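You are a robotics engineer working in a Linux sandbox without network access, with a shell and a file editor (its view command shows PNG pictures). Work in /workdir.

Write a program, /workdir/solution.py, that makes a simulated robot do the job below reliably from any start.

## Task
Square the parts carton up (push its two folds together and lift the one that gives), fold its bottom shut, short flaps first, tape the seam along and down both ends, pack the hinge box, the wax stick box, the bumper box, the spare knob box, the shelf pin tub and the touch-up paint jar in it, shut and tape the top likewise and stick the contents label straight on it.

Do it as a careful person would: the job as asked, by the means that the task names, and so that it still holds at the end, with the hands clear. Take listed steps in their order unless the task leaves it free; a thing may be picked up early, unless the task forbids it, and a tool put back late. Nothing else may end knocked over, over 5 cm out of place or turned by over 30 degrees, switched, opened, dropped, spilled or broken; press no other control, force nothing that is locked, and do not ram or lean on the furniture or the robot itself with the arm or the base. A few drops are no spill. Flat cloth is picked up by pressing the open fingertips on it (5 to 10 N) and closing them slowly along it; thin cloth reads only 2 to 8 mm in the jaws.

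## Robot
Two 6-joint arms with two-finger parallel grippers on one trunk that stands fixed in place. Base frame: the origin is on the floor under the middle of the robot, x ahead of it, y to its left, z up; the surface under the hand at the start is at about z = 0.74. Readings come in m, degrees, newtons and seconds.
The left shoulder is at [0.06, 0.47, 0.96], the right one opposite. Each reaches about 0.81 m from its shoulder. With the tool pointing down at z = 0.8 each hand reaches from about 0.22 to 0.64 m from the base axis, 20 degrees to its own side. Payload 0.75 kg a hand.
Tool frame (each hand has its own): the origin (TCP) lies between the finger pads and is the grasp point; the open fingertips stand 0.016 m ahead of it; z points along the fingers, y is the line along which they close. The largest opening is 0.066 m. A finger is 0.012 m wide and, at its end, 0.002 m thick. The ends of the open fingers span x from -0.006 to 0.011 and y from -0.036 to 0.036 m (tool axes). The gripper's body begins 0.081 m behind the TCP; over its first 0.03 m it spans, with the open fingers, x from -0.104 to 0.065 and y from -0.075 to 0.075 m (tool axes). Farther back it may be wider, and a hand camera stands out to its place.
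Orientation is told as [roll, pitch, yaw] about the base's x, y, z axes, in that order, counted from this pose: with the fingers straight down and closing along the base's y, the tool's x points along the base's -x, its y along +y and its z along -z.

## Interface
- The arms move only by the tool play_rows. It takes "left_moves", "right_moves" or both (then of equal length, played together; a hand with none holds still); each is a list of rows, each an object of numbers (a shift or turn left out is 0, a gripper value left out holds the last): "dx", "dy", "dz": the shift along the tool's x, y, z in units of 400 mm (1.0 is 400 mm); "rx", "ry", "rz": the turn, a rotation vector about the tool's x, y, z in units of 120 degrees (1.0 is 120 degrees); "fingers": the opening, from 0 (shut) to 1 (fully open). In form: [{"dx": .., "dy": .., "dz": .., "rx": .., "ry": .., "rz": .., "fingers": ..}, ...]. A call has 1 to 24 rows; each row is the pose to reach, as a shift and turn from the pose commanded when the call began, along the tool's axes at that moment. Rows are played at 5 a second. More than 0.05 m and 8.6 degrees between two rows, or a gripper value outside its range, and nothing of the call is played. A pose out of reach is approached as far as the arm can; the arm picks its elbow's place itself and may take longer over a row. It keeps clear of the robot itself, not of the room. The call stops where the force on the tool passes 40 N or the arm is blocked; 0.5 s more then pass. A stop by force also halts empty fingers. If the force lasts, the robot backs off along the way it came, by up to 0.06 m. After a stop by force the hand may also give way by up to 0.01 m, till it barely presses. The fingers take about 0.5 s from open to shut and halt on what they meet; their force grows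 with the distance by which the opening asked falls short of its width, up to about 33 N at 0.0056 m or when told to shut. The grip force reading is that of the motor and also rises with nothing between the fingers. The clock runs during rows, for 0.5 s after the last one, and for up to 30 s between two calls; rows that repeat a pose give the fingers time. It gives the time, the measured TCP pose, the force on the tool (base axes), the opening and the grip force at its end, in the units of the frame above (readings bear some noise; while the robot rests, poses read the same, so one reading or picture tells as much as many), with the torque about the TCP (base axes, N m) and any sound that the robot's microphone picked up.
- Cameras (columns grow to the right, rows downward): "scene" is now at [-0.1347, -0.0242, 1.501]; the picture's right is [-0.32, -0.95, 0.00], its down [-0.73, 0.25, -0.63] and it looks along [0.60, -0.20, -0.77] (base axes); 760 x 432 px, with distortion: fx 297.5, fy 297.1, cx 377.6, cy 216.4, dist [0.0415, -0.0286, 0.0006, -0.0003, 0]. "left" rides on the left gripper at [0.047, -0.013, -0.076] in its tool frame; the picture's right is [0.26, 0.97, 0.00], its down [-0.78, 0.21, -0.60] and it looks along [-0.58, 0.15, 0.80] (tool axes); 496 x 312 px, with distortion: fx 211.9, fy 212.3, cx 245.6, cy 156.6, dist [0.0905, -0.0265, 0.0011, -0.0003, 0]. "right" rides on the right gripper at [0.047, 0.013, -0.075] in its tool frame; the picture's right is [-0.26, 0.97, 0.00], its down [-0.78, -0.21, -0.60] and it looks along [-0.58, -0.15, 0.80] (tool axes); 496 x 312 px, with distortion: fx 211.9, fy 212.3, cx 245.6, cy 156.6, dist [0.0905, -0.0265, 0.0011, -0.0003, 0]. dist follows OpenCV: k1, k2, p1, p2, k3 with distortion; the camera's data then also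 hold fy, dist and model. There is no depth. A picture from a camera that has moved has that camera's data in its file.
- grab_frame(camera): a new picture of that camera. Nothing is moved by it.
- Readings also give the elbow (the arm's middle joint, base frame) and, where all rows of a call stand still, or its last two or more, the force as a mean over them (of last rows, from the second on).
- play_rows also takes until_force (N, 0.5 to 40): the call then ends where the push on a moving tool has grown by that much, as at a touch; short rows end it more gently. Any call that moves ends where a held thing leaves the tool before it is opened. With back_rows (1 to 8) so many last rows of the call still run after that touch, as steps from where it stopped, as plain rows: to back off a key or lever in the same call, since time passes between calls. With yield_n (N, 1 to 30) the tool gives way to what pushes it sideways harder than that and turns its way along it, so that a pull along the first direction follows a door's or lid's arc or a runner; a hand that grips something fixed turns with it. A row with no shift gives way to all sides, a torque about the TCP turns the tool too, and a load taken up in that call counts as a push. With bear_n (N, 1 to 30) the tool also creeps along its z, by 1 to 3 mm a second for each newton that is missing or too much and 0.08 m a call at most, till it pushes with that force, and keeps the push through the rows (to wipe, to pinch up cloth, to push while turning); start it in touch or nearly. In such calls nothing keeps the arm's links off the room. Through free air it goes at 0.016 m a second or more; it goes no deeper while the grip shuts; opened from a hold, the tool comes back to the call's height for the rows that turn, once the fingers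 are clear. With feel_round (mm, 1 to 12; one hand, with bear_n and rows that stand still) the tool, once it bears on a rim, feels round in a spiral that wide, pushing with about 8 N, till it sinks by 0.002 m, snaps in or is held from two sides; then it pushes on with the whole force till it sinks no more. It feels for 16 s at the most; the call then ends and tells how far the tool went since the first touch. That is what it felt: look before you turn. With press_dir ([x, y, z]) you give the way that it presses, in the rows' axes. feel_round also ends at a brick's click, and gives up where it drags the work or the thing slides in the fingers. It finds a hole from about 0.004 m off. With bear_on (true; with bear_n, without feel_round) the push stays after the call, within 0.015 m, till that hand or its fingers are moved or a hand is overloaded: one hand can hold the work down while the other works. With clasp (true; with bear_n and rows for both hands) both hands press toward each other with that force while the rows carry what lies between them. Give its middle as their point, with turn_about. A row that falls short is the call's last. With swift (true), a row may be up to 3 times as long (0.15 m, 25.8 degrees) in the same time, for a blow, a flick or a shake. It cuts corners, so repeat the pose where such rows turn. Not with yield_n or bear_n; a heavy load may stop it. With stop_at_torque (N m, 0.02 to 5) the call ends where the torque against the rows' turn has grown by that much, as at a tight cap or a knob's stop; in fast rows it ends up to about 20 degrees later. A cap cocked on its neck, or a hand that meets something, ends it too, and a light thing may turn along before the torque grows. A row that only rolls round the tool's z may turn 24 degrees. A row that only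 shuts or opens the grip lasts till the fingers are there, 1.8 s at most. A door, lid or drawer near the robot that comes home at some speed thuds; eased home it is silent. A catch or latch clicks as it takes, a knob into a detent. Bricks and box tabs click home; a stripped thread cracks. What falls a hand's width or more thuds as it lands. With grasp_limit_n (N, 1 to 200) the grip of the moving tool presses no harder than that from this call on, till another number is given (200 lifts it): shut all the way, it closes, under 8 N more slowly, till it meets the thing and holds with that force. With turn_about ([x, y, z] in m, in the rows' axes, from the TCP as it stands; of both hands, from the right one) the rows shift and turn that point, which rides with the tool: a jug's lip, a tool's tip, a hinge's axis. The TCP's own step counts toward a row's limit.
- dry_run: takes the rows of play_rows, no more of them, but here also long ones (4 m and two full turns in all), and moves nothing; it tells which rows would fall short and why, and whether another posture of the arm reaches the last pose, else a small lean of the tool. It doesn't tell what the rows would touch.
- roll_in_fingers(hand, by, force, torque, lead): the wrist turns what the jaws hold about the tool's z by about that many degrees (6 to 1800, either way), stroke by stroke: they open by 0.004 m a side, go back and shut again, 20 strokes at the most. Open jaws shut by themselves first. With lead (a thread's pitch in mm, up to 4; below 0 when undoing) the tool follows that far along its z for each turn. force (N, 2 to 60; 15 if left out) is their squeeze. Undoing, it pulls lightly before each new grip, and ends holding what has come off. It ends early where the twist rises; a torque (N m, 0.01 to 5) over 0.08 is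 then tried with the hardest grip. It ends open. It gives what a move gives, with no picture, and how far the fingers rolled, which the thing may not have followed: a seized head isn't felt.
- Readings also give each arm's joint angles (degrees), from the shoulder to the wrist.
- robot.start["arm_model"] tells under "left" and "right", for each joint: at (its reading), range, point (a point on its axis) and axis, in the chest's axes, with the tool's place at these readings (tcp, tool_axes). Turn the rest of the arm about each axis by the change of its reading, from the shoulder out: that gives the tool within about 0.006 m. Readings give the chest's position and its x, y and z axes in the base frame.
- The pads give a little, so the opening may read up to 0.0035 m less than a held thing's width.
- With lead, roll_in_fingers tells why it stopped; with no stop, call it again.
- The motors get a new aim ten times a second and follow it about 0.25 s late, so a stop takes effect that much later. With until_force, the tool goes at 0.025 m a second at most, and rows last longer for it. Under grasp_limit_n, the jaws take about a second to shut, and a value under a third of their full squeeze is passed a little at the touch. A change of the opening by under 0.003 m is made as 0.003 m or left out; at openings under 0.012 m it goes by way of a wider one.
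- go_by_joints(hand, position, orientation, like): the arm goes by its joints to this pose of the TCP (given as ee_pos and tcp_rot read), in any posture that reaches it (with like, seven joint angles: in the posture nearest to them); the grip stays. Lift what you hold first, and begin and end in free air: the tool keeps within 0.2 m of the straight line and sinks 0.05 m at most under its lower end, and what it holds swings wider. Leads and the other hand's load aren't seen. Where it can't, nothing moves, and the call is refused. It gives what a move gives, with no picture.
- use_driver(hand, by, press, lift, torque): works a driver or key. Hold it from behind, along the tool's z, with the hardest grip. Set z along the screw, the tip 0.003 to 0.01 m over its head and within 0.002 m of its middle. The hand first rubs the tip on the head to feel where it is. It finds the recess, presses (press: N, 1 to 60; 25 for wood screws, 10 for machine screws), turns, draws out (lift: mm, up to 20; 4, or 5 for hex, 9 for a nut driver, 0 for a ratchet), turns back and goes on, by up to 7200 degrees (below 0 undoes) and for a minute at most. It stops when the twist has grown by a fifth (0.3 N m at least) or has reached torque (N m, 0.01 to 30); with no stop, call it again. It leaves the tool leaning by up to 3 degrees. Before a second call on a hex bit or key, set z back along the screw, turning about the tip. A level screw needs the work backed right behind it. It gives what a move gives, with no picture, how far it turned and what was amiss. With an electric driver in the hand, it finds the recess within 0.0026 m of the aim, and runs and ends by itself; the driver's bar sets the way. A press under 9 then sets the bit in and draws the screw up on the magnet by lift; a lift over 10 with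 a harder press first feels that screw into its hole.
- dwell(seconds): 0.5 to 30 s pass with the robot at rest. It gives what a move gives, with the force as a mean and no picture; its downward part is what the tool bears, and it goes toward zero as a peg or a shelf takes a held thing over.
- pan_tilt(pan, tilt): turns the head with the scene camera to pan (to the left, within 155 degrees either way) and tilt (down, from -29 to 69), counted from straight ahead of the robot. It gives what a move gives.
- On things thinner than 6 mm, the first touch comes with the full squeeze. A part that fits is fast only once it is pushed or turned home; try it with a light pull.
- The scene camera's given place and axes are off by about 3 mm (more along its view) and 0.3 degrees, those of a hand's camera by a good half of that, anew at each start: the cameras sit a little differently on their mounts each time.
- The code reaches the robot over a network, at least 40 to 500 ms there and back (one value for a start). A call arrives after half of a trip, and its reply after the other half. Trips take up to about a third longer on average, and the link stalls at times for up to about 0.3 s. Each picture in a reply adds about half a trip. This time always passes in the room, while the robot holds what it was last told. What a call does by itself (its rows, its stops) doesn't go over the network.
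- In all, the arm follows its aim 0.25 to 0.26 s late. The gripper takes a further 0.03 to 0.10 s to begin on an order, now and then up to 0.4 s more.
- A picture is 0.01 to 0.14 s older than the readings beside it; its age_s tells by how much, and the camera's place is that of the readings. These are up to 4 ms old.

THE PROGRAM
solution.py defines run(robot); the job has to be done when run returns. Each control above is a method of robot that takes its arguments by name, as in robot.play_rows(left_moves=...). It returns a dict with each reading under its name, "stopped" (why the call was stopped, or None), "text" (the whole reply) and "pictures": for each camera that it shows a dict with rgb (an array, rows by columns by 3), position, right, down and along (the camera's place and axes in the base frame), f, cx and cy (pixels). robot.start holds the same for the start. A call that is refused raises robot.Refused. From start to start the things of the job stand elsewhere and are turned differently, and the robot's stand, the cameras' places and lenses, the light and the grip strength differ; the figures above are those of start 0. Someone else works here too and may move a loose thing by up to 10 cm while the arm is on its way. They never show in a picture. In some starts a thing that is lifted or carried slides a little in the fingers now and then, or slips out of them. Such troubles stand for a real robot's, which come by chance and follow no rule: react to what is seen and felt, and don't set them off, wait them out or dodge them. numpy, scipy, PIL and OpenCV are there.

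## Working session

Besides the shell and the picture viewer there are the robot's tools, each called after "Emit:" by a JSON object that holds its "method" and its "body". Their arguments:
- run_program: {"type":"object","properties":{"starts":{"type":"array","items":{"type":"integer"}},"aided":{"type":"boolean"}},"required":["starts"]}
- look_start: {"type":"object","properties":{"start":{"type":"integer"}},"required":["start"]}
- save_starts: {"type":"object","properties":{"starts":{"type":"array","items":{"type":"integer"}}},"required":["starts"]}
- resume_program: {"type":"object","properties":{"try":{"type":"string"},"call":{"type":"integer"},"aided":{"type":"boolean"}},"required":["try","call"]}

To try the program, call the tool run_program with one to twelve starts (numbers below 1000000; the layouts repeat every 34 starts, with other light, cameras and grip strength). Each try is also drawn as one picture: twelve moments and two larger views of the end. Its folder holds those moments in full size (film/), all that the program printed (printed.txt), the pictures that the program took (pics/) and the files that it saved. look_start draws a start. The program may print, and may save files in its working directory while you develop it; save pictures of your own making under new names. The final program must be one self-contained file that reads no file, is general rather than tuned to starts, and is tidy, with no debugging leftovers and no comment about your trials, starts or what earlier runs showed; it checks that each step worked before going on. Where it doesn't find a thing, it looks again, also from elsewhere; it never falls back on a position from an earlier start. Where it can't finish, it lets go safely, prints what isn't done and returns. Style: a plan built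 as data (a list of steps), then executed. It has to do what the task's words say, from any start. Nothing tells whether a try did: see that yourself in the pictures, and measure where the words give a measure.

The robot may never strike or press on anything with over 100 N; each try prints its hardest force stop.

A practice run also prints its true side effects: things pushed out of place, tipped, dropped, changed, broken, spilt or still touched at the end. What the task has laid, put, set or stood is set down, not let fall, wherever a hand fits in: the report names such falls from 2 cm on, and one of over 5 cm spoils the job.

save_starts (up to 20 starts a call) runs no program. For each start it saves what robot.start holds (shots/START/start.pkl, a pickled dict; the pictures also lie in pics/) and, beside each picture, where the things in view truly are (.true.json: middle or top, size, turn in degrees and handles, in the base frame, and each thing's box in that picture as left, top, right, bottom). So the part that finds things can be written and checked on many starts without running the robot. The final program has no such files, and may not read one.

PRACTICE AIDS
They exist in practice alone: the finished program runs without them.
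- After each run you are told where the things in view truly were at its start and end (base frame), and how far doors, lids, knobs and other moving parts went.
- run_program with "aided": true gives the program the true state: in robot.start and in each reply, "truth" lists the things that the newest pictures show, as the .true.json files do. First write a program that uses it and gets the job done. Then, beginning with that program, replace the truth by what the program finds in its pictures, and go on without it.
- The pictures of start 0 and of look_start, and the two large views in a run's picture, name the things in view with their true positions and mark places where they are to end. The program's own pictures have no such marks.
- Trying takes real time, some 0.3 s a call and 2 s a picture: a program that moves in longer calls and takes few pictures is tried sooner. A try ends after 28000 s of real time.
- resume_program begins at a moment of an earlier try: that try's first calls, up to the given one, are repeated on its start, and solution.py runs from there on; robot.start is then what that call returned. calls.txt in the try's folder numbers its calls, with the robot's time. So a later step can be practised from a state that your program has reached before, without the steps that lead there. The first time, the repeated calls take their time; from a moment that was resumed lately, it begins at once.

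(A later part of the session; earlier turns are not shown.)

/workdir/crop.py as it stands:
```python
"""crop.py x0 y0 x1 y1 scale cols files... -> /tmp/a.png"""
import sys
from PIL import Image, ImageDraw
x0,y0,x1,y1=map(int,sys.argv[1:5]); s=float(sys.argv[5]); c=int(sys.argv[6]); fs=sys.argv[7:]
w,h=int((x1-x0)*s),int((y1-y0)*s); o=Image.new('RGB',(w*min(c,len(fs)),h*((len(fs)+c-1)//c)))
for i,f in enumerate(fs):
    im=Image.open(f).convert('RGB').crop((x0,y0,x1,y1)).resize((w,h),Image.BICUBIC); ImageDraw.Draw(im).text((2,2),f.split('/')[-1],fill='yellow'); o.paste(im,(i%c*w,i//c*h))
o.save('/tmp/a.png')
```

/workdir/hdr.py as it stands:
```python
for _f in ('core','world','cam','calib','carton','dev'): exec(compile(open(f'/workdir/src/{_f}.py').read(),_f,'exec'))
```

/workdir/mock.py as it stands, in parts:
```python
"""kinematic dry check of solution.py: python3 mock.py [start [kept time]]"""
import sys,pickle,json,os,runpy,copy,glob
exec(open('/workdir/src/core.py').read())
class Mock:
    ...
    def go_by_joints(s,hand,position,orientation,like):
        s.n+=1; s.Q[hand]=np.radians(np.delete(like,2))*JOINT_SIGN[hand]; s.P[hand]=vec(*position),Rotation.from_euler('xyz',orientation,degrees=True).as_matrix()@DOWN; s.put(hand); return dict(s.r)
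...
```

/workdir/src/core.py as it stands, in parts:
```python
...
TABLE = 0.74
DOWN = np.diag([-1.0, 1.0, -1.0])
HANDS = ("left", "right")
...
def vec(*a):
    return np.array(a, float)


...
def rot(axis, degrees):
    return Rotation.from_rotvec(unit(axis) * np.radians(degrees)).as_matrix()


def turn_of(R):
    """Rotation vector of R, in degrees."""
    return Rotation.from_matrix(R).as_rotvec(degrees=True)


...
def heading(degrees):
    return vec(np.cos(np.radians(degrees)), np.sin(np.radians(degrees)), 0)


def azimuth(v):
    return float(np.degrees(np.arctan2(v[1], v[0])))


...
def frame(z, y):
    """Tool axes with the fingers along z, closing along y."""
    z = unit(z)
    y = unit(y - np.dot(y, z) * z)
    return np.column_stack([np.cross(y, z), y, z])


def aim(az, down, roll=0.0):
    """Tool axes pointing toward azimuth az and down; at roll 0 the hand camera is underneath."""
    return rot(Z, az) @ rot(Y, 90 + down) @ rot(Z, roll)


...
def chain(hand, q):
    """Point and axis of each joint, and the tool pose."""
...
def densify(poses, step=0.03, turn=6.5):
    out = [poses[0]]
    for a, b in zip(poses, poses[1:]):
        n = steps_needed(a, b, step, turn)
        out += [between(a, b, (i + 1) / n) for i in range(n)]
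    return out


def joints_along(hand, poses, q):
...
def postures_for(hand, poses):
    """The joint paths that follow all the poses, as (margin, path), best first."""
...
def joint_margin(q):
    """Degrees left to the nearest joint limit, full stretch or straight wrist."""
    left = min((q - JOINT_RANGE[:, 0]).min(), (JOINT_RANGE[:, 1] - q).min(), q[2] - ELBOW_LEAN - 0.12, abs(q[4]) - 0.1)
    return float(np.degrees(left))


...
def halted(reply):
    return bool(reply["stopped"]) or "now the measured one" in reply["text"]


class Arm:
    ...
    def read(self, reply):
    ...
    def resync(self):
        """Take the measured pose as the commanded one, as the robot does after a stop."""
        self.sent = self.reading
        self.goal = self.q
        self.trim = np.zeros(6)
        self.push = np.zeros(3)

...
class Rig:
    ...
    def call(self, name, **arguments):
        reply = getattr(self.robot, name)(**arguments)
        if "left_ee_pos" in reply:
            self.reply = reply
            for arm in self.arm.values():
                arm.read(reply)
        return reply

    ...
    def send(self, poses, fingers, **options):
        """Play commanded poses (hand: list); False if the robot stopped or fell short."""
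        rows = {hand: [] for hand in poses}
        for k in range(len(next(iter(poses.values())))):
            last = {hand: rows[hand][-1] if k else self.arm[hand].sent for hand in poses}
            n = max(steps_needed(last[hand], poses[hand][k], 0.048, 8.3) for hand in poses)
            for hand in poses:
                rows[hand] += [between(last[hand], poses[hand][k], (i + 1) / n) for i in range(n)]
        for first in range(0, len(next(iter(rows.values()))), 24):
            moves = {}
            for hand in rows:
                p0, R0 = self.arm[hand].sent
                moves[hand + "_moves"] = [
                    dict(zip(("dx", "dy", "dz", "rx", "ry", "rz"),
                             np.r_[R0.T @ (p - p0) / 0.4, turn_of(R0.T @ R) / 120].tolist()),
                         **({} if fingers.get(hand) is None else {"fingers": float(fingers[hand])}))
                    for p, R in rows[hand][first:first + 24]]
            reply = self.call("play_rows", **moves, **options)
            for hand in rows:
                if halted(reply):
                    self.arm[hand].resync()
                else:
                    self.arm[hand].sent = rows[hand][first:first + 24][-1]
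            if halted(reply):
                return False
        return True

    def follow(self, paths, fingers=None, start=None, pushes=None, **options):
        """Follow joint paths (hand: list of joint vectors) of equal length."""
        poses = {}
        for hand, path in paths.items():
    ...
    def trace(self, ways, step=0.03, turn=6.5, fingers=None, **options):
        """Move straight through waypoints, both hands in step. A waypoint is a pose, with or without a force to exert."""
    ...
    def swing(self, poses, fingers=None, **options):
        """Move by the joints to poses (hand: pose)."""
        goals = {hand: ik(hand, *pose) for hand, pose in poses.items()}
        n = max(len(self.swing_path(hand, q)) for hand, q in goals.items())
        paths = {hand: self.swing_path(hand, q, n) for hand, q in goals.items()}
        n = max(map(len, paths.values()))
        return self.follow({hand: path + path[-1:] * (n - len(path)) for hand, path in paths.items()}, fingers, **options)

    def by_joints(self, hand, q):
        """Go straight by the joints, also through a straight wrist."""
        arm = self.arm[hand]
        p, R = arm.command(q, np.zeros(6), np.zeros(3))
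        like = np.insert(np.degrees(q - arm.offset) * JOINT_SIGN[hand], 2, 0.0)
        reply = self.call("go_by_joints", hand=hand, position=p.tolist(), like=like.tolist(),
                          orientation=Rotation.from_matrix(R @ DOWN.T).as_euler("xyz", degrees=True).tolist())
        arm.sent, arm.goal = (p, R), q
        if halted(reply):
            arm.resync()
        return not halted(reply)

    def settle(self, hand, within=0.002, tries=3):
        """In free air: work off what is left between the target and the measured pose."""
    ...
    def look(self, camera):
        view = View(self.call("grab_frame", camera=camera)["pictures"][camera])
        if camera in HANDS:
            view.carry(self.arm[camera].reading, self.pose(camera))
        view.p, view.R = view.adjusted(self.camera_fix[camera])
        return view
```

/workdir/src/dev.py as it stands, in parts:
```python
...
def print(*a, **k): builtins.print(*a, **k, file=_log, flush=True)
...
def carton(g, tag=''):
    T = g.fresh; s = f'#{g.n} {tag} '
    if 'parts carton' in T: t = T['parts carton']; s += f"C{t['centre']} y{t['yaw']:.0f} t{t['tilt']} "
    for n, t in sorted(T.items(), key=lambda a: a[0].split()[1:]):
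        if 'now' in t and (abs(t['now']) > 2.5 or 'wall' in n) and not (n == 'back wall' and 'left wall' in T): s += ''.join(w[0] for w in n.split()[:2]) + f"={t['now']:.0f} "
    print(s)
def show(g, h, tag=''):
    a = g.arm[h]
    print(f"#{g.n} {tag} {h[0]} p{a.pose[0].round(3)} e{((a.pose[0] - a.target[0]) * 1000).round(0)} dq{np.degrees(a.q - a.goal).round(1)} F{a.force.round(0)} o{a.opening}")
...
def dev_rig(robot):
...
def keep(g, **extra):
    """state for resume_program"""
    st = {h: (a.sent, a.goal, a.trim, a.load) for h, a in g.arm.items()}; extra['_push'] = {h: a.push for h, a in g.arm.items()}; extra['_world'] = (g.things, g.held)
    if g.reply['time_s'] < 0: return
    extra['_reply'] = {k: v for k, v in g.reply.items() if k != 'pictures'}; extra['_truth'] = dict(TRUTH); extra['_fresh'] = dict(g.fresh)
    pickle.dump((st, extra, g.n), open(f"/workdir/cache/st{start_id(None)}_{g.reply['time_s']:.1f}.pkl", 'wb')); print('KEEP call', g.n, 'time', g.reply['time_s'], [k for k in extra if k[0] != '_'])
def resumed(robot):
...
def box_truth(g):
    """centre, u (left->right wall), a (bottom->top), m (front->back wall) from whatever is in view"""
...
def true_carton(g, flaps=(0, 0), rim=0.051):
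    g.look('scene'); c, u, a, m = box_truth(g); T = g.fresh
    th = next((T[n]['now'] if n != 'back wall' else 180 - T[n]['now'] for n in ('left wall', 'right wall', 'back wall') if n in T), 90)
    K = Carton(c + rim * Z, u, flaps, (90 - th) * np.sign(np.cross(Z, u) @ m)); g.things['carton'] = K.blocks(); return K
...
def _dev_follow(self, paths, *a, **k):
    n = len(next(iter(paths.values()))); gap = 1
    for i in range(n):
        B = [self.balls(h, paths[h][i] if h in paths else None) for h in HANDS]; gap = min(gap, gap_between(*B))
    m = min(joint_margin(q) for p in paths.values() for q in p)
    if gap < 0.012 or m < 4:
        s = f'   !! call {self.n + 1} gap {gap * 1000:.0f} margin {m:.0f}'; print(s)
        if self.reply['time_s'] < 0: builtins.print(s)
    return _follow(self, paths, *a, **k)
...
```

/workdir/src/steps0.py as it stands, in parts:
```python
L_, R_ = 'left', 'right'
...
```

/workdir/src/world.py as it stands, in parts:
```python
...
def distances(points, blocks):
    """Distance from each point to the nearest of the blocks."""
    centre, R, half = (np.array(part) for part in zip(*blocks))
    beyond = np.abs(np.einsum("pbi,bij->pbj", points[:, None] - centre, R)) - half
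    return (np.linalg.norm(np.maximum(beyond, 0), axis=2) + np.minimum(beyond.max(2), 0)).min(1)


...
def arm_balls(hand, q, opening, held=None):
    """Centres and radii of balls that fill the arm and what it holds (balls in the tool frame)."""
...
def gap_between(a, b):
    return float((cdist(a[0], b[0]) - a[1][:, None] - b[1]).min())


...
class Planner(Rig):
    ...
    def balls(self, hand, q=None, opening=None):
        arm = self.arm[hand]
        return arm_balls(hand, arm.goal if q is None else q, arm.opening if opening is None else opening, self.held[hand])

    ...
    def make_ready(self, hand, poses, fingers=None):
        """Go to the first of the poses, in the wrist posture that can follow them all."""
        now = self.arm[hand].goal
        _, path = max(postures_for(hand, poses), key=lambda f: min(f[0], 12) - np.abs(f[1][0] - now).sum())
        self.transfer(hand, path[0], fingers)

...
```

```bash
mkdir -p /tmp/w; cd /workdir; cat > /tmp/w/f1.py <<'E'
for _f in ('core','world','carton'): exec(open(f'/workdir/src/{_f}.py').read())
np.set_printoptions(precision=3,suppress=True,linewidth=170)
def both(c,az,ph,gap,sg=1,P=(20,20),yaw=0):
    u=heading(az); n=rot(u,ph)@Z; k=np.cos(np.radians(ph)); p=np.radians(k*(P[0] if k>0 else P[1])); out={}
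    for h,s in (('left',1),('right',-1)):
        z=s*np.cos(p)*u-np.sin(p)*n; R=frame(z,sg*np.cross(z,n))
        out[h]=tip(c-s*(.1245+gap)*u,R)
    return out
c0=vec(.381,-.116,.857)
for a1 in (-56,-66,-80,-90):
  for d in (1,-1):
   for sg in (1,-1):
    c1=vec(.385,-.09,.93); c2=vec(.375,-.08,TABLE+.074)
    W=[both(c0+.03*Z,-56,0,.04,sg),both(c0,-56,0,0,sg)]+[both(c1,a1,d*ph,0,sg) for ph in range(0,181,15)]+[both(c2,a1,d*180,0,sg)]
    s=f'{a1} d{d} sg{sg} '
    for h in HANDS:
        try:
            f=postures_for(h,[w[h] for w in W]); s+=f'{h} {[round(x[0]) for x in f]} {np.degrees(f[0][1][0]).round()}->{np.degrees(f[0][1][-1]).round()}'
        except OutOfReach as e: s+=f'{h} no '
    print(s)
E
python3 /tmp/w/f1.py
```

```text
-56 d1 sg1 left [3] [ -68.   20.  131.  -17.  -41. -171.]->[-65.  34. 128. -10. -53.   3.]right [11] [  5.  50.  70.  58. 103.  52.]->[  13.   56.   74.   62.   92. -134.]
-56 d1 sg-1 left no right no 
-56 d-1 sg1 left no right no 
-56 d-1 sg-1 left no right [11] [   5.   50.   70.   58.  103. -128.]->[13. 56. 74. 62. 92. 46.]
-66 d1 sg1 left no right [20] [  5.  50.  70.  58. 103.  52.]->[  11.   48.   92.   68.   83. -140.]
-66 d1 sg-1 left no right no 
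-66 d-1 sg1 left no right no 
-66 d-1 sg-1 left no right [20] [   5.   50.   70.   58.  103. -128.]->[11. 48. 92. 68. 83. 40.]
-80 d1 sg1 left no right [20] [  5.  50.  70.  58. 103.  52.]->[  10.   40.  112.   81.   72. -151.]
-80 d1 sg-1 left [13] [-68.  20. 131. -17. -41.   9.]->[-41.  37. 120.  47. -53. 162.]right [2] [   5.   50.   70. -122. -103.   52.]->[  10.   40.  112.  -99.  -72. -151.]
-80 d-1 sg1 left no right [2] [   5.   50.   70. -122. -103. -128.]->[ 10.  40. 112. -99. -72.  29.]
-80 d-1 sg-1 left no right [20] [   5.   50.   70.   58.  103. -128.]->[ 10.  40. 112.  81.  72.  29.]
-90 d1 sg1 left no right [16] [  5.  50.  70.  58. 103.  52.]->[  11.   35.  125.   94.   67. -159.]
-90 d1 sg-1 left [24] [-68.  20. 131. -17. -41.   9.]->[-35.  40. 110.  68. -56. 151.]right [2] [   5.   50.   70. -122. -103.   52.]->[  11.   35.  125.  -86.  -67. -159.]
-90 d-1 sg1 left no right [2] [   5.   50.   70. -122. -103. -128.]->[ 11.  35. 125. -86. -67.  21.]
-90 d-1 sg-1 left no right [20] [   5.   50.   70.   58.  103. -128.]->[ 11.  35. 125.  94.  67.  21.]
```

```bash
cd /workdir; python3 - <<'E'
s=open('solution.py').read()
s=s.replace("u=heading(az); n=rot(u,ph)@Z; p=","u=heading(az); p=").replace("for h,s in ((L_,1),(R_,-1)):\n","for h,s,de in ((L_,1,45),(R_,-1,0)):\n            n=rot(u,ph+de)@Z\n")
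s=s.replace("both(c1,a1,-ph,0,F)","both(c1,a1,ph,0,F)").replace("-180","180").replace("g.make_ready(h,allw[h],1)","g.make_ready(h,allw[h],1 if h==R_ else .75)").replace("c1=vec(.385,-.09,.93)","c1=vec(.385,-.09,.94)").replace("    print(both(c0,a0,0,0,0)[L_][0][1])\n","")
open('solution.py','w').write(s)
E
python3 mock.py 0 732.4; head -4 /tmp/mock/log.txt
```

```text
mock ok
   box c[ 0.382 -0.116  0.876] u[ 0.56 -0.83  0.  ] a[ 0.  0. -1.] th89 n12 res3.3
[ 0.3815 -0.1158  0.9273]
left [29]
right [17]
```

Emit:
{"method": "resume_program", "body": {"try": "054_start0", "call": 337, "aided": true}}

```text
start 0: the program ran to its end; ended at 786 s after 31 calls; force stops 2, the hardest at 40 N; side effects: spares carton is still touched; spares carton right bottom is still touched; picture: runs/058_start0/film.png
truly, at the start (base frame, m): hinge box middle [0.308, 0.049, 0.76], turned 97.0 degrees; parts carton inside top [0.425, -0.26, 0.828], turned -90.0 degrees; wax stick box middle [0.345, -0.045, 0.751], turned -89.0 degrees; bumper box middle [0.424, 0.112, 0.75], turned 159.0 degrees; spare knob box middle [0.42, -0.045, 0.76], turned -89.0 degrees; shelf pin tub middle [0.502, 0.003, 0.757], turned 146.0 degrees; touch-up paint jar middle [0.414, 0.019, 0.761], turned -159.0 degrees; contents label middle [0.59, 0.005, 0.815], turned -90.0 degrees; parts carton front bottom flap middle [0.376, -0.26, 0.742], turned to 0.0 degrees (shut 90.0, open 0.0); parts carton left bottom flap middle [0.38, -0.225, 0.749], turned to 0.0 degrees (shut 90.0, open 0.0); parts carton back bottom flap middle [0.376, -0.43, 0.752], turned to 0.0 degrees (shut 90.0, open 0.0); parts carton left wall middle [0.47, -0.225, 0.749], turned to 2.0 degrees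 (shut 90.0, open 0.0); parts carton back wall middle [0.47, -0.43, 0.752], turned to 178.0 degrees (shut 90.0, open 0.0); parts carton left top flap middle [0.56, -0.225, 0.749], turned to 0.0 degrees (shut 90.0, open 0.0); parts carton front top flap middle [0.564, -0.26, 0.742], turned to 0.0 degrees (shut 90.0, open 0.0); parts carton back top flap middle [0.564, -0.43, 0.752], turned to 0.0 degrees (shut 90.0, open 0.0)
truly, at the end (base frame, m): parts carton middle [0.349, -0.115, 0.877], turned -47.0 degrees; hinge box middle [0.361, 0.12, 0.76], turned 111.0 degrees; parts carton inside top [0.413, -0.056, 0.921], turned -47.0 degrees; wax stick box middle [0.393, 0.407, 0.751], turned 1.0 degrees; bumper box middle [0.358, 0.311, 0.75], turned -179.0 degrees; spare knob box middle [0.355, 0.499, 0.76], turned 0.0 degrees; shelf pin tub middle [0.456, 0.499, 0.757], turned -165.0 degrees; touch-up paint jar middle [0.446, 0.31, 0.761], turned -106.0 degrees; contents label middle [0.59, 0.005, 0.815], turned -90.0 degrees; parts carton left wall middle [0.33, 0.032, 0.878], turned to 89.2 degrees (shut 90.0, open 0.0); parts carton right bottom flap middle [0.468, -0.114, 0.918], turned to 95.8 degrees (shut 90.0, open 0.0); parts carton right wall middle [0.497, -0.146, 0.876], turned to 89.2 degrees (shut 90.0, open 0.0); parts carton left top flap middle [0.33, 0.032, 0.788], turned to 1.5 degrees (shut 90.0, open 0.0); parts carton left bottom flap middle [0.36, 0.0, 0.924], turned to 89.9 degrees (shut 90.0, open 0.0); parts carton front bottom flap middle [0.381, -0.086, 0.928], turned to 90.1 degrees (shut 90.0, open 0.0); parts carton back bottom flap middle [0.446, -0.028, 0.927], turned to 90.1 degrees (shut 90.0, open 0.0)
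truly, parts that move: parts carton front bottom flap turns from 90 (shut) to 0 (open) degrees: 0 at the start, 0 to 90.2 on the way, 90.1 at the end; parts carton left bottom flap turns from 90 (shut) to 0 (open) degrees: 0 at the start, 0 to 90 on the way, 89.9 at the end; parts carton back bottom flap turns from 90 (shut) to 0 (open) degrees: 0 at the start, 0 to 90.3 on the way, 90.1 at the end; parts carton left wall turns from 90 (shut) to 0 (open) degrees: 2 at the start, 2 to 89.3 on the way, 89.2 at the end; parts carton back wall turns from 90 (shut) to 0 (open) degrees: 178 at the start, 90.7 to 178 on the way, 90.7 at the end; parts carton left top flap turns from 90 (shut) to 0 (open) degrees: 0 at the start, 0 to 1.5 on the way, 1.5 at the end; parts carton front top flap turns from 90 (shut) to 0 (open) degrees: 0 at the start, 0 to 1.2 on the way, 1.2 at the end; parts carton back top flap turns from 90 (shut) to 0 (open) degrees: 0 at the start, 0 to 1.3 on the way, 1.3 at the end
```

```bash
cd /workdir; cut -c1-170 runs/058_start0/log.txt; python3 crop.py 200 60 460 280 2 4 $(ls runs/058_start0/pics/*scene.png | tail -8)
```

```text
   box c[ 0.381 -0.115  0.876] u[ 0.56 -0.83  0.  ] a[ 0.  0. -1.] th89 n6 res2.3
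[ 0.3815 -0.1153  0.9272]
left [29]
   >> 93 ["left hand out of reach, approached as far as the arm can: row 16 (row 16: the arm would meet the robot's body; short by 0.011 m and 3.0 degrees)"]
right [17]
   >> 96 ["left hand out of reach, approached as far as the arm can: row 1 (row 1: the arm would meet the robot's body; short by 0.025 m and 0.0 degrees)"]
   >> 97 ["left hand out of reach, approached as far as the arm can: row 1 (row 1: the arm would meet the robot's body; short by 0.018 m and 3.0 degrees)"]
#102  l p[0.297 0.019 0.885] e[-3. 19. 25.] dq[ 0.2 -5.6  5.   0.2 -0.3  4.5] F[ 1. -0. -2.] o0.05
#102  r p[ 0.449 -0.219  0.855] e[-13.  14.  -6.] dq[ 2.   0.6  0.9  0.6  0.  -0.6] F[-2. -0. -1.] o0.0659
   box c[ 0.37  -0.099  0.876] u[ 0.6 -0.8  0. ] a[ 0.  0. -1.] th89 n9 res2.4
#104  l p[0.309 0.042 0.974] e[-7.  7. 32.] dq[-0.7 -6.4  1.  -4.5  4.3  9.6] F[ 1. -3.  1.] o0.05
#104  r p[ 0.444 -0.2    0.94 ] e[-8. 15. -4.] dq[ 2.   1.1 -0.5  0.9  0.5  0.5] F[ 1.  0. -2.] o0.0659
   box c[ 0.362 -0.091  0.876] u[ 0.55 -0.83  0.  ] a[ 0. -0. -1.] th89 n9 res2.9
#106  l p[0.306 0.044 0.966] e[-10.  10.  26.] dq[ 0.2 -7.1  3.5  1.8  4.7  4. ] F[-2.  4. -3.] o0.05
#106  r p[ 0.442 -0.203  0.952] e[-8. 13. 11.] dq[ 1.8 -0.8  0.1  1.2  0.9  2.4] F[ 2. -2. 13.] o0.0648
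   box c[ 0.371 -0.086  0.876] u[ 0.55 -0.83 -0.  ] a[-0. -0. -1.] th89 n8 res2.5
#108  l p[0.308 0.047 0.965] e[-12.  13.  24.] dq[ 1.1 -8.   3.5  4.8  7.  -0.4] F[-1.  3. -1.] o0.05
#108  r p[ 0.445 -0.2    0.957] e[-7. 13. 17.] dq[ 1.8 -1.5  0.2  1.8  0.9  2.5] F[-11.  -7.  17.] o0.0633
   box c[ 0.389 -0.072  0.874] u[ 0.58 -0.82 -0.  ] a[-0.02 -0.01 -1.  ] th89 n9 res2.6
#110  l p[0.312 0.042 0.978] e[-7.  7. 32.] dq[ 0.4 -7.   0.5  4.3  7.5 -0.3] F[ 2. -6. -1.] o0.05
#110  r p[ 0.447 -0.196  0.956] e[-7. 17. 12.] dq[ 2.1 -0.5 -0.4  2.1  0.6  0.3] F[ 1. -2. 10.] o0.0644
   box c[ 0.405 -0.061  0.874] u[ 0.64 -0.77 -0.  ] a[-0.02 -0.01 -1.  ] th89 n9 res2.6
#112  l p[0.31  0.039 0.978] e[-5.  7. 33.] dq[-0.3 -6.3  0.8 -3.9  4.3  9.5] F[ 2. -4. -0.] o0.05
#112  r p[ 0.443 -0.199  0.943] e[-8. 15. -4.] dq[ 2.1  1.2 -0.5  0.8  0.4  0.1] F[-0.  0. -2.] o0.0659
   box c[ 0.408 -0.06   0.876] u[ 0.68 -0.73  0.  ] a[-0. -0. -1.] th89 n9 res2.4
   >> 114 ['stopped in row 9 (right hand): the force on the tool passed its limit at 40 N (the readings are from after the stop); the commanded pose is now the me']
#114  l p[0.299 0.055 0.896] e[ 0. -0.  0.] dq[0. 0. 0. 0. 0. 0.] F[ 0.  1. -9.] o0.05
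#114  r p[ 0.451 -0.189  0.932] e[-0.  0.  0.] dq[0. 0. 0. 0. 0. 0.] F[2. 1. 4.] o0.0659
   box c[ 0.41  -0.058  0.876] u[ 0.68 -0.73  0.  ] a[-0. -0. -1.] th89 n9 res2.1
   >> 115 ['stopped in row 9 (right hand): the force on the tool passed its limit at 40 N (the readings are from after the stop); the commanded pose is now the me']
   box c[ 0.413 -0.057  0.877] u[ 0.68 -0.73 -0.01] a[-0.01  0.   -1.  ] th89 n8 res2.2
#116  C[0.349, -0.115, 0.877] y-47 t90 rb=96 lb=90 fb=90 lw=89 rw=89 
KEEP call 116 time 786.2 []
```

View /tmp/a.png

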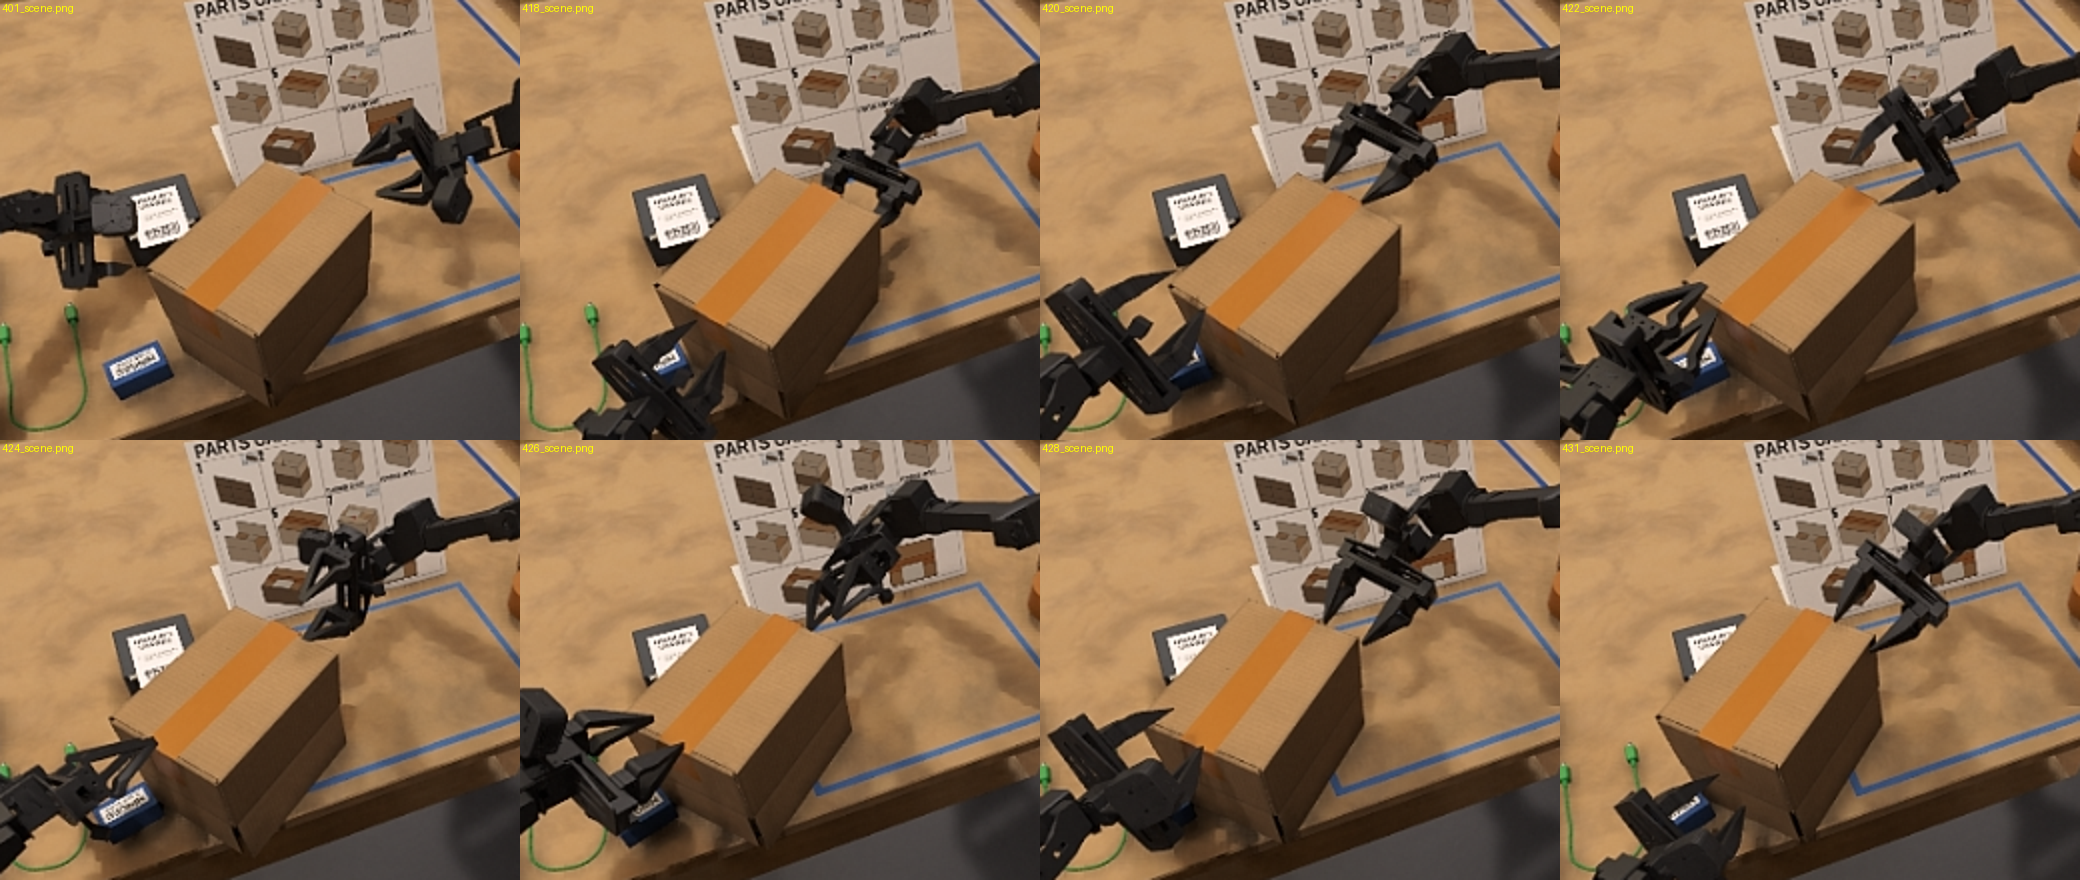

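```bash
cd /workdir; cat hdr.py - > solution.py <<'E'
def run(robot):
    g=dev_rig(robot); rng=np.random.default_rng(1); data=[]
    g.swing({L_:(vec(.33,.08,1.05),aim(-60,45,180)),R_:REST[R_]}) if False else g.swing({'left':(vec(.33,.08,1.05),aim(-60,45,180)),'right':REST['right']})
    a=g.arm['left']; p0,R0=a.sent
    while len(data)<140:
        R=aim(rng.uniform(-90,10),rng.uniform(0,50),rng.uniform(40,320)); w=vec(rng.uniform(.1,.27),rng.uniform(-.02,.2),1.04)
        P=w+.2*R[:,2]; poses=[(P-k*.01*Z,R) for k in range(23)]
        try: path=joints_along('left',densify([(p0,R0),poses[0]]),a.angles); path=joints_along('left',poses,path[-1])
        except OutOfReach: continue
        if min(map(joint_margin,path))<5: continue
        rows=[dict(zip(("dx","dy","dz","rx","ry","rz"),np.r_[R0.T@(p-p0)/.4,turn_of(R0.T@Rr)/120].tolist())) for p,Rr in poses]
        r=robot.dry_run(left_moves=rows); data.append((path,r['text']))
        if len(data)<4: print(r['text'][:600],[k for k in r])
    pickle.dump(data,open('/workdir/cache/dry.pkl','wb')); pickle.dump(data,open('dry.pkl','wb'))
E
python3 mock.py 0
```

```text
mock ok
```

Emit:
{"method": "run_program", "body": {"starts": [0], "aided": true}}

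```text
start 0: the program ran to its end; ended at 22 s after 141 calls; force stops 0; side effects: none; picture: runs/059_start0/film.png
truly, at the start (base frame, m): hinge box middle [0.308, 0.049, 0.76], turned 97.0 degrees; parts carton inside top [0.425, -0.26, 0.828], turned -90.0 degrees; wax stick box middle [0.345, -0.045, 0.751], turned -89.0 degrees; bumper box middle [0.424, 0.112, 0.75], turned 159.0 degrees; spare knob box middle [0.42, -0.045, 0.76], turned -89.0 degrees; shelf pin tub middle [0.502, 0.003, 0.757], turned 146.0 degrees; touch-up paint jar middle [0.414, 0.019, 0.761], turned -159.0 degrees; contents label middle [0.59, 0.005, 0.815], turned -90.0 degrees; parts carton front bottom flap middle [0.376, -0.26, 0.742], turned to 0.0 degrees (shut 90.0, open 0.0); parts carton left bottom flap middle [0.38, -0.225, 0.749], turned to 0.0 degrees (shut 90.0, open 0.0); parts carton back bottom flap middle [0.376, -0.43, 0.752], turned to 0.0 degrees (shut 90.0, open 0.0); parts carton left wall middle [0.47, -0.225, 0.749], turned to 2.0 degrees (shut 90.0, open 0.0); parts carton back wall middle [0.47, -0.43, 0.752], turned to 178.0 degrees (shut 90.0, open 0.0); parts carton left top flap middle [0.56, -0.225, 0.749], turned to 0.0 degrees (shut 90.0, open 0.0); parts carton front top flap middle [0.564, -0.26, 0.742], turned to 0.0 degrees (shut 90.0, open 0.0); parts carton back top flap middle [0.564, -0.43, 0.752], turned to 0.0 degrees (shut 90.0, open 0.0)
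truly, at the end (base frame, m): hinge box middle [0.308, 0.049, 0.76], turned 97.0 degrees; parts carton inside top [0.425, -0.26, 0.828], turned -90.0 degrees; wax stick box middle [0.345, -0.045, 0.751], turned -89.0 degrees; bumper box middle [0.424, 0.112, 0.75], turned 159.0 degrees; spare knob box middle [0.42, -0.045, 0.76], turned -89.0 degrees; shelf pin tub middle [0.502, 0.003, 0.757], turned 146.0 degrees; touch-up paint jar middle [0.414, 0.019, 0.761], turned -159.0 degrees; contents label middle [0.59, 0.005, 0.815], turned -90.0 degrees; green light lead middle [0.396, 0.22, 0.743]; green plug middle [0.506, 0.172, 0.747], turned -90.0 degrees; green plug middle [0.506, 0.268, 0.747], turned -90.0 degrees; label feeder middle [0.616, 0.005, 0.777], turned -90.0 degrees; red tape gun middle [0.494, -0.681, 0.769], turned 10.0 degrees; parts carton right bottom flap middle [0.38, -0.465, 0.745], turned to -0.0 degrees (shut 90.0, open 0.0); parts carton back bottom flap middle [0.376, -0.43, 0.752], turned to 0.0 degrees (shut 90.0, open 0.0); parts carton left bottom flap middle [0.38, -0.225, 0.749], turned to 0.0 degrees (shut 90.0, open 0.0)
truly, parts that move: parts carton front bottom flap turns from 90 (shut) to 0 (open) degrees: 0 at the start, 0 to 0 on the way, 0 at the end; parts carton left bottom flap turns from 90 (shut) to 0 (open) degrees: 0 at the start, 0 to 0 on the way, 0 at the end; parts carton back bottom flap turns from 90 (shut) to 0 (open) degrees: 0 at the start, 0 to 0 on the way, 0 at the end; parts carton left wall turns from 90 (shut) to 0 (open) degrees: 2 at the start, 2 to 2 on the way, 2 at the end; parts carton back wall turns from 90 (shut) to 0 (open) degrees: 178 at the start, 178 to 178 on the way, 178 at the end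; parts carton left top flap turns from 90 (shut) to 0 (open) degrees: 0 at the start, 0 to 0 on the way, 0 at the end; parts carton front top flap turns from 90 (shut) to 0 (open) degrees: 0 at the start, 0 to 0 on the way, 0 at the end; parts carton back top flap turns from 90 (shut) to 0 (open) degrees: 0 at the start, 0 to 0 on the way, 0 at the end
```

```bash
cd /workdir; cut -c1-400 runs/059_start0/log.txt | head -8; cat > /tmp/w/d1.py <<'E'
import pickle,re
for _f in ('core','world','carton'): exec(open(f'/workdir/src/{_f}.py').read())
np.set_printoptions(precision=3,suppress=True,linewidth=170)
D=pickle.load(open('runs/059_start0/dry.pkl','rb'))
rows=[]
for path,t in D:
    m=re.search(r"row (\d+): the arm would meet",t); k=int(m.group(1))-1 if m else None
    q=path[k if m else -1]; pts,_,(p,R)=chain('left',q)
    c,r=arm_balls('left',q,.066); d=distances(c,ROBOT_BLOCKS[:1])-r
    rows.append((k,pts[3],R,d.min(),d.argmin(),len(d)))
for k,w,R,d,i,n in sorted(rows,key=lambda r:r[1][0])[::4]: print(k,w,'z',R[:,2].round(2),'xz',R[2,0].round(2),round(d,3),i,n)
E
python3 /tmp/w/d1.py
```

```text
every row is in reach ['stopped', 'text', 'every row is in reach', 'truth', 'pictures']
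left hand would fall short: row 1 (row 1: the arm can't take that pose from this posture; short by 0.039 m and 25.0 degrees; another posture of the arm reaches the last pose) ['stopped', 'text', 'left hand would fall short', 'truth', 'pictures']
every row is in reach ['stopped', 'text', 'every row is in reach', 'truth', 'pictures']
7 [0.107 0.175 0.97 ] z [ 0.13 -0.82 -0.56] xz 0.15 0.002 0 81
None [0.122 0.137 0.82 ] z [ 0.21 -0.86 -0.47] xz 0.83 -0.1 30 81
10 [0.157 0.051 0.94 ] z [ 0.05 -0.96 -0.28] xz 0.85 -0.001 65 81
10 [0.164 0.002 0.94 ] z [ 0.   -0.99 -0.12] xz 0.99 0.003 65 81
8 [0.174 0.141 0.96 ] z [ 0.11 -0.81 -0.57] xz 0.21 -0.002 2 81
13 [0.178 0.187 0.91 ] z [ 0.09 -0.98 -0.17] xz -0.52 -0.006 48 81
11 [0.185 0.187 0.93 ] z [ 0.01 -0.95 -0.32] xz -0.06 0.004 32 81
10 [0.188 0.119 0.94 ] z [ 0.16 -0.86 -0.48] xz 0.58 0.001 65 81
10 [0.191 0.03  0.94 ] z [ 0.16 -0.95 -0.28] xz 0.84 -0.001 65 81
14 [0.196 0.095 0.9  ] z [ 0.26 -0.94 -0.2 ] xz 0.66 0.001 46 81
None [0.199 0.006 0.82 ] z [ 0.5  -0.53 -0.68] xz -0.5 -0.017 69 81
15 [0.202 0.06  0.89 ] z [ 0.14 -0.98 -0.13] xz -0.38 -0.005 16 81
14 [0.205 0.086 0.9  ] z [ 0.05 -0.99 -0.12] xz -0.51 0.001 32 81
None [0.208 0.15  0.82 ] z [ 0.84  0.06 -0.54] xz -0.62 -0.008 69 81
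18 [0.213 0.152 0.86 ] z [ 0.19 -0.94 -0.28] xz -0.15 -0.002 65 81
10 [0.217 0.173 0.94 ] z [ 0.09 -0.75 -0.66] xz 0.72 0.001 8 81
12 [0.221 0.105 0.92 ] z [ 0.12 -0.77 -0.63] xz 0.76 -0.008 30 81
12 [0.223 0.039 0.92 ] z [ 0.07 -0.99 -0.07] xz 0.86 -0.001 65 81
13 [0.226 0.169 0.91 ] z [ 0.02 -0.87 -0.5 ] xz 0.84 -0.008 30 81
None [0.228 0.123 0.82 ] z [ 0.12 -0.82 -0.57] xz -0.6 -0.012 49 81
20 [0.232 0.115 0.84 ] z [ 0.1  -0.99 -0.09] xz 0.98 -0.008 30 81
14 [0.233 0.168 0.9  ] z [ 0.04 -0.78 -0.62] xz 0.77 -0.006 30 81
None [0.237 0.192 0.82 ] z [ 0.46 -0.87 -0.19] xz 0.76 0.021 69 81
None [0.241 0.175 0.82 ] z [ 0.04 -0.83 -0.55] xz -0.38 -0.001 64 81
None [0.242 0.094 0.82 ] z [ 0.13 -0.99 -0.06] xz -0.42 0.001 65 81
None [0.245 0.146 0.82 ] z [ 0.2  -0.97 -0.14] xz -0.59 0.013 65 81
13 [0.249 0.072 0.91 ] z [ 0.22 -0.92 -0.33] xz 0.67 0.003 65 81
None [0.249 0.007 0.82 ] z [ 0.06 -0.85 -0.52] xz 0.19 0.017 64 81
None [0.251 0.09  0.82 ] z [ 0.02 -0.92 -0.4 ] xz 0.83 -0.007 63 81
None [0.254 0.078 0.82 ] z [ 0.13 -0.96 -0.25] xz 0.8 0.01 31 81
None [0.257 0.034 0.82 ] z [ 0.05 -0.88 -0.47] xz 0.56 0.011 63 81
None [0.26  0.168 0.82 ] z [ 0.1  -0.7  -0.71] xz -0.41 0.026 64 81
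None [0.261 0.079 0.82 ] z [ 0.26 -0.95 -0.17] xz 0.98 0.033 47 81
None [0.264 0.122 0.82 ] z [ 0.28 -0.96 -0.02] xz -0.52 0.034 65 81
None [0.269 0.114 0.82 ] z [ 0.02 -0.98 -0.2 ] xz 0.49 0.028 63 81
```

```bash
cd /workdir; grep -rh "approached as far" runs/*/log.txt runs/*/printed.txt 2>/dev/null | cut -c1-420 | awk '{print length($0) "\t" $0}' | sort -rn | head -5; sed -n '340,345p' runs/058_start0/calls.txt | cut -c1-300
```

```text
420	['stopped', 'text', 'time_s', 'left_ee_pos', 'left_tcp_rot', 'left_contact_force', 'left_ft_torque', 'left_opening', 'left_grip_force', 'left_joint angles', 'left_elbow', 'left hand out of reach, approached as far as the arm can', 'right_ee_pos', 'right_tcp_rot', 'right_contact_force', 'right_ft_torque', 'right_opening', 'right_grip_force', 'right_joint angles', 'right_elbow', "left joints allow a turn about the tool
203	   >> 11 ["left hand out of reach, approached as far as the arm can: row 3 (row 3: the arm would meet the robot's body; short by 0.005 m and 0.0 degrees)", 'the left wrist leant on something, up to 7 N']
157	   >> 93 ["left hand out of reach, approached as far as the arm can: row 16 (row 16: the arm would meet the robot's body; short by 0.011 m and 3.0 degrees)"]
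156	   >> 158 ["left hand out of reach, approached as far as the arm can: row 1 (row 1: the arm would meet the robot's body; short by 0.009 m and 2.0 degrees)"]
156	   >> 157 ["left hand out of reach, approached as far as the arm can: row 1 (row 1: the arm would meet the robot's body; short by 0.016 m and 2.0 degrees)"]
340 738.1 s play_rows
341 740.3 s play_rows
342 741.5 s go_by_joints
343 742.5 s go_by_joints
344 744.5 s play_rows
345 748.3 s play_rows
```

```bash
cd /workdir
python3 - <<'E'
s=open('src/core.py').read()
s=s.replace('''            if halted(reply):
                return False
        return True

    def follow''','''            if halted(reply):
                return False
            short = [hand for hand in rows if hand + " hand out of reach" in reply["text"]]
            for hand in short:
                self.arm[hand].resync()
                self.by_joints(hand, self.arm[hand].goal)
            if short:
                return False
        return True

    def follow''')
s=s.replace('''        reply = self.call("go_by_joints", hand=hand, position=p.tolist(), like=like.tolist(),
                          orientation=Rotation.from_matrix(R @ DOWN.T).as_euler("xyz", degrees=True).tolist())
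''','''        try:
            reply = self.call("go_by_joints", hand=hand, position=p.tolist(), like=like.tolist(),
                              orientation=Rotation.from_matrix(R @ DOWN.T).as_euler("xyz", degrees=True).tolist())
        except self.robot.Refused:
            return False
''')
open('src/core.py','w').write(s)
s=open('src/dev.py').read()
s=s.replace('''    m = min(joint_margin(q)''','''        B = [self.balls(h, (paths[h][i] if h in paths else self.arm[h].goal) - self.arm[h].offset) for h in HANDS]
        gap = min(gap, gap_between(*B) + .008, *[(distances(b[0], ROBOT_BLOCKS[:1]) - b[1]).min() + .004 for b in B])
    m = min(joint_margin(q)''')
open('src/dev.py','w').write(s)
E
cat hdr.py - > solution.py <<'E'
exec(open('/workdir/src/steps0.py').read()); exec(open('/workdir/src/steps1.py').read())
def run(robot):
    g,ex=resumed(robot); K=true_carton(g,(90,90)); print(K.middle)
    u0=K.along; c0=K.middle-.066*Z
    def both(c,az,ph,gap,f):
        u=heading(az); p=np.radians(20*np.cos(np.radians(ph))); n=rot(u,ph)@Z
        z=-np.cos(p)*u-np.sin(p)*n; R=frame(z,np.cross(z,n)); Q=aim(az,25,180)
        return {R_:[(*tip(c+(.1245+gap+.002*abs(np.cos(np.radians(ph))))*u-.002*R[:,0],R),-f*u)],L_:[(*tip(c-(.1245+gap)*u+.005*Q[:,0],Q),f*u)]}
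    def join(*a): return {h:sum((x[h] for x in a),[]) for h in HANDS}
    a0=azimuth(u0); F=12; c1=vec(.385,-.09,.94); c2=vec(.375,-.08,TABLE+.07); a1=-62
    turn=[both(c1,a1,ph,0,F) for ph in range(0,181,15)]
    allw=join(both(c0+.03*Z,a0,0,.04,0),both(c0,a0,0,.015,0),*turn,both(c2,a1,180,0,F),both(c2+.01*Z,a1,180,.03,0))
    for h in HANDS: print(h,[round(f[0]) for f in postures_for(h,allw[h])]); g.make_ready(h,allw[h],1 if h==R_ else 0)
    g.trace(both(c0,a0,0,.015,0)); g.settle(L_); g.settle(R_)
    g.trace(join(both(c0,a0,0,.001,0),both(c0,a0,0,0,F)),step=.007); show(g,L_); show(g,R_); g.look('scene'); box_truth(g)
    g.trace(join(both(c0+.04*Z,a0,0,0,F),turn[0]),step=.012); show(g,L_); show(g,R_); g.look('scene')
    if box_truth(g)[0][2]<.9 and g.reply['time_s']>0: return
    for k in range(1,13,3):
        g.trace(join(*turn[k:k+3]),turn=5); show(g,L_); show(g,R_); g.look('scene'); box_truth(g)
    g.trace(join(both(c2+.02*Z,a1,180,0,F),both(c2-.004*Z,a1,180,0,F)),step=.01); show(g,L_); show(g,R_); box_truth(g)
    g.trace(join(both(c2,a1,180,0,0),both(c2+.01*Z,a1,180,.03,0)),step=.01); g.look('scene'); box_truth(g); carton(g); keep(g)
E
python3 mock.py 0 732.4; head -4 /tmp/mock/log.txt
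```

```text
   box c[ 0.382 -0.116  0.876] u[ 0.56 -0.83  0.  ] a[ 0.  0. -1.] th89 n12 res3.3
[ 0.3815 -0.1158  0.9273]Traceback (most recent call last):
  File "/workdir/mock.py", line 37, in <module>
    runpy.run_path('/workdir/solution.py')['run'](Mock(n,sys.argv[2] if len(sys.argv)>2 else None));print('mock ok')
    ~~~~~~~~~~~~~~~~~~~~~~~~~~~~~~~~~~~~~~~~~~~~~^^^^^^^^^^^^^^^^^^^^^^^^^^^^^^^^^^^^^^^^^^^^^^^^^^
  File "/workdir/solution.py", line 14, in run
    for h in HANDS: print(h,[round(f[0]) for f in postures_for(h,allw[h])]); g.make_ready(h,allw[h],1 if h==R_ else 0)
                                                  ~~~~~~~~~~~~^^^^^^^^^^^
  File "core", line 174, in postures_for
<run_path>.OutOfReach: the left arm cannot follow the way from [0.282 0.03  0.903]
```

```bash
cd /workdir; sed -i 's/Q=aim(az,25,180)/Q=aim(az,25,0)/' solution.py; python3 mock.py 0 732.4; head -4 /tmp/mock/log.txt
```

```text
mock ok
   box c[ 0.382 -0.116  0.876] u[ 0.56 -0.83  0.  ] a[ 0.  0. -1.] th89 n12 res3.3
[ 0.3815 -0.1158  0.9273]
left [16]
right [17]
```

Emit:
{"method": "resume_program", "body": {"try": "054_start0", "call": 337, "aided": true}}

```text
start 0: the program ran to its end; ended at 761 s after 18 calls; force stops 0; side effects: none; picture: runs/060_start0/film.png
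truly, at the start (base frame, m): hinge box middle [0.308, 0.049, 0.76], turned 97.0 degrees; parts carton inside top [0.425, -0.26, 0.828], turned -90.0 degrees; wax stick box middle [0.345, -0.045, 0.751], turned -89.0 degrees; bumper box middle [0.424, 0.112, 0.75], turned 159.0 degrees; spare knob box middle [0.42, -0.045, 0.76], turned -89.0 degrees; shelf pin tub middle [0.502, 0.003, 0.757], turned 146.0 degrees; touch-up paint jar middle [0.414, 0.019, 0.761], turned -159.0 degrees; contents label middle [0.59, 0.005, 0.815], turned -90.0 degrees; parts carton front bottom flap middle [0.376, -0.26, 0.742], turned to 0.0 degrees (shut 90.0, open 0.0); parts carton left bottom flap middle [0.38, -0.225, 0.749], turned to 0.0 degrees (shut 90.0, open 0.0); parts carton back bottom flap middle [0.376, -0.43, 0.752], turned to 0.0 degrees (shut 90.0, open 0.0); parts carton left wall middle [0.47, -0.225, 0.749], turned to 2.0 degrees (shut 90.0, open 0.0); parts carton back wall middle [0.47, -0.43, 0.752], turned to 178.0 degrees (shut 90.0, open 0.0); parts carton left top flap middle [0.56, -0.225, 0.749], turned to 0.0 degrees (shut 90.0, open 0.0); parts carton front top flap middle [0.564, -0.26, 0.742], turned to 0.0 degrees (shut 90.0, open 0.0); parts carton back top flap middle [0.564, -0.43, 0.752], turned to 0.0 degrees (shut 90.0, open 0.0)
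truly, at the end (base frame, m): parts carton middle [0.295, -0.138, 0.876], turned -58.0 degrees; hinge box middle [0.361, 0.094, 0.76], turned 98.0 degrees; parts carton inside top [0.369, -0.093, 0.921], turned -58.0 degrees; wax stick box middle [0.393, 0.407, 0.751], turned 1.0 degrees; bumper box middle [0.358, 0.311, 0.75], turned -179.0 degrees; spare knob box middle [0.355, 0.499, 0.76], turned 0.0 degrees; touch-up paint jar middle [0.446, 0.31, 0.761], turned -106.0 degrees; contents label middle [0.59, 0.005, 0.815], turned -90.0 degrees; parts carton right bottom flap middle [0.411, -0.16, 0.923], turned to 90.0 degrees (shut 90.0, open 0.0); parts carton right wall middle [0.433, -0.197, 0.876], turned to 89.3 degrees (shut 90.0, open 0.0); parts carton left bottom flap middle [0.328, -0.027, 0.923], turned to 90.0 degrees (shut 90.0, open 0.0); parts carton left wall middle [0.305, 0.01, 0.876], turned to 89.3 degrees (shut 90.0, open 0.0); parts carton back bottom flap middle [0.407, -0.071, 0.927], turned to 90.2 degrees (shut 90.0, open 0.0); parts carton front bottom flap middle [0.332, -0.116, 0.927], turned to 90.2 degrees (shut 90.0, open 0.0); parts carton right top flap middle [0.433, -0.197, 0.787], turned to -0.0 degrees (shut 90.0, open 0.0); parts carton back wall middle [0.444, -0.049, 0.876], turned to 90.7 degrees (shut 90.0, open 0.0)
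truly, parts that move: parts carton front bottom flap turns from 90 (shut) to 0 (open) degrees: 0 at the start, 0 to 90.2 on the way, 90.2 at the end; parts carton left bottom flap turns from 90 (shut) to 0 (open) degrees: 0 at the start, 0 to 90 on the way, 90 at the end; parts carton back bottom flap turns from 90 (shut) to 0 (open) degrees: 0 at the start, 0 to 90.3 on the way, 90.2 at the end; parts carton left wall turns from 90 (shut) to 0 (open) degrees: 2 at the start, 2 to 89.3 on the way, 89.3 at the end; parts carton back wall turns from 90 (shut) to 0 (open) degrees: 178 at the start, 90.7 to 178 on the way, 90.7 at the end; parts carton left top flap turns from 90 (shut) to 0 (open) degrees: 0 at the start, 0 to 0 on the way, -0 at the end; parts carton front top flap turns from 90 (shut) to 0 (open) degrees: 0 at the start, 0 to 1.2 on the way, 1.1 at the end; parts carton back top flap turns from 90 (shut) to 0 (open) degrees: 0 at the start, 0 to 1.3 on the way, 1.3 at the end
```

```bash
cd /workdir; cut -c1-170 runs/060_start0/log.txt; python3 crop.py 200 60 460 280 2.5 2 $(ls runs/060_start0/pics/*scene.png | tail -2)
```

```text
   box c[ 0.381 -0.115  0.876] u[ 0.56 -0.83  0.  ] a[ 0.  0. -1.] th89 n6 res2.3
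[ 0.3815 -0.1153  0.9272]
left [16]
right [17]
#100  l p[0.303 0.    0.867] e[ 1. -1.  3.] dq[ 0.  -0.3 -0.2 -0.3  0.1  0.4] F[-6. 10. -2.] o0.0
#100  r p[ 0.458 -0.231  0.86 ] e[-3.  2. -5.] dq[ 0.3  0.5  0.5  0.2 -0.2 -0.3] F[ 5. -9. -2.] o0.0659
   box c[ 0.378 -0.111  0.876] u[ 0.58 -0.82  0.  ] a[-0. -0. -1.] th89 n11 res2.5
#102  l p[0.319 0.03  0.95 ] e[ 0. -4.  8.] dq[-0.3 -0.2 -0.4 -0.7 -0.9  0.5] F[-0.  2. -1.] o0.0
#102  r p[ 0.443 -0.202  0.938] e[-8. 14. -6.] dq[ 2.   1.  -0.1  0.5  0.   0. ] F[12.  2. -1.] o0.0659
   box c[ 0.369 -0.094  0.876] u[ 0.53 -0.85 -0.  ] a[-0. -0. -1.] th89 n10 res2.7
```

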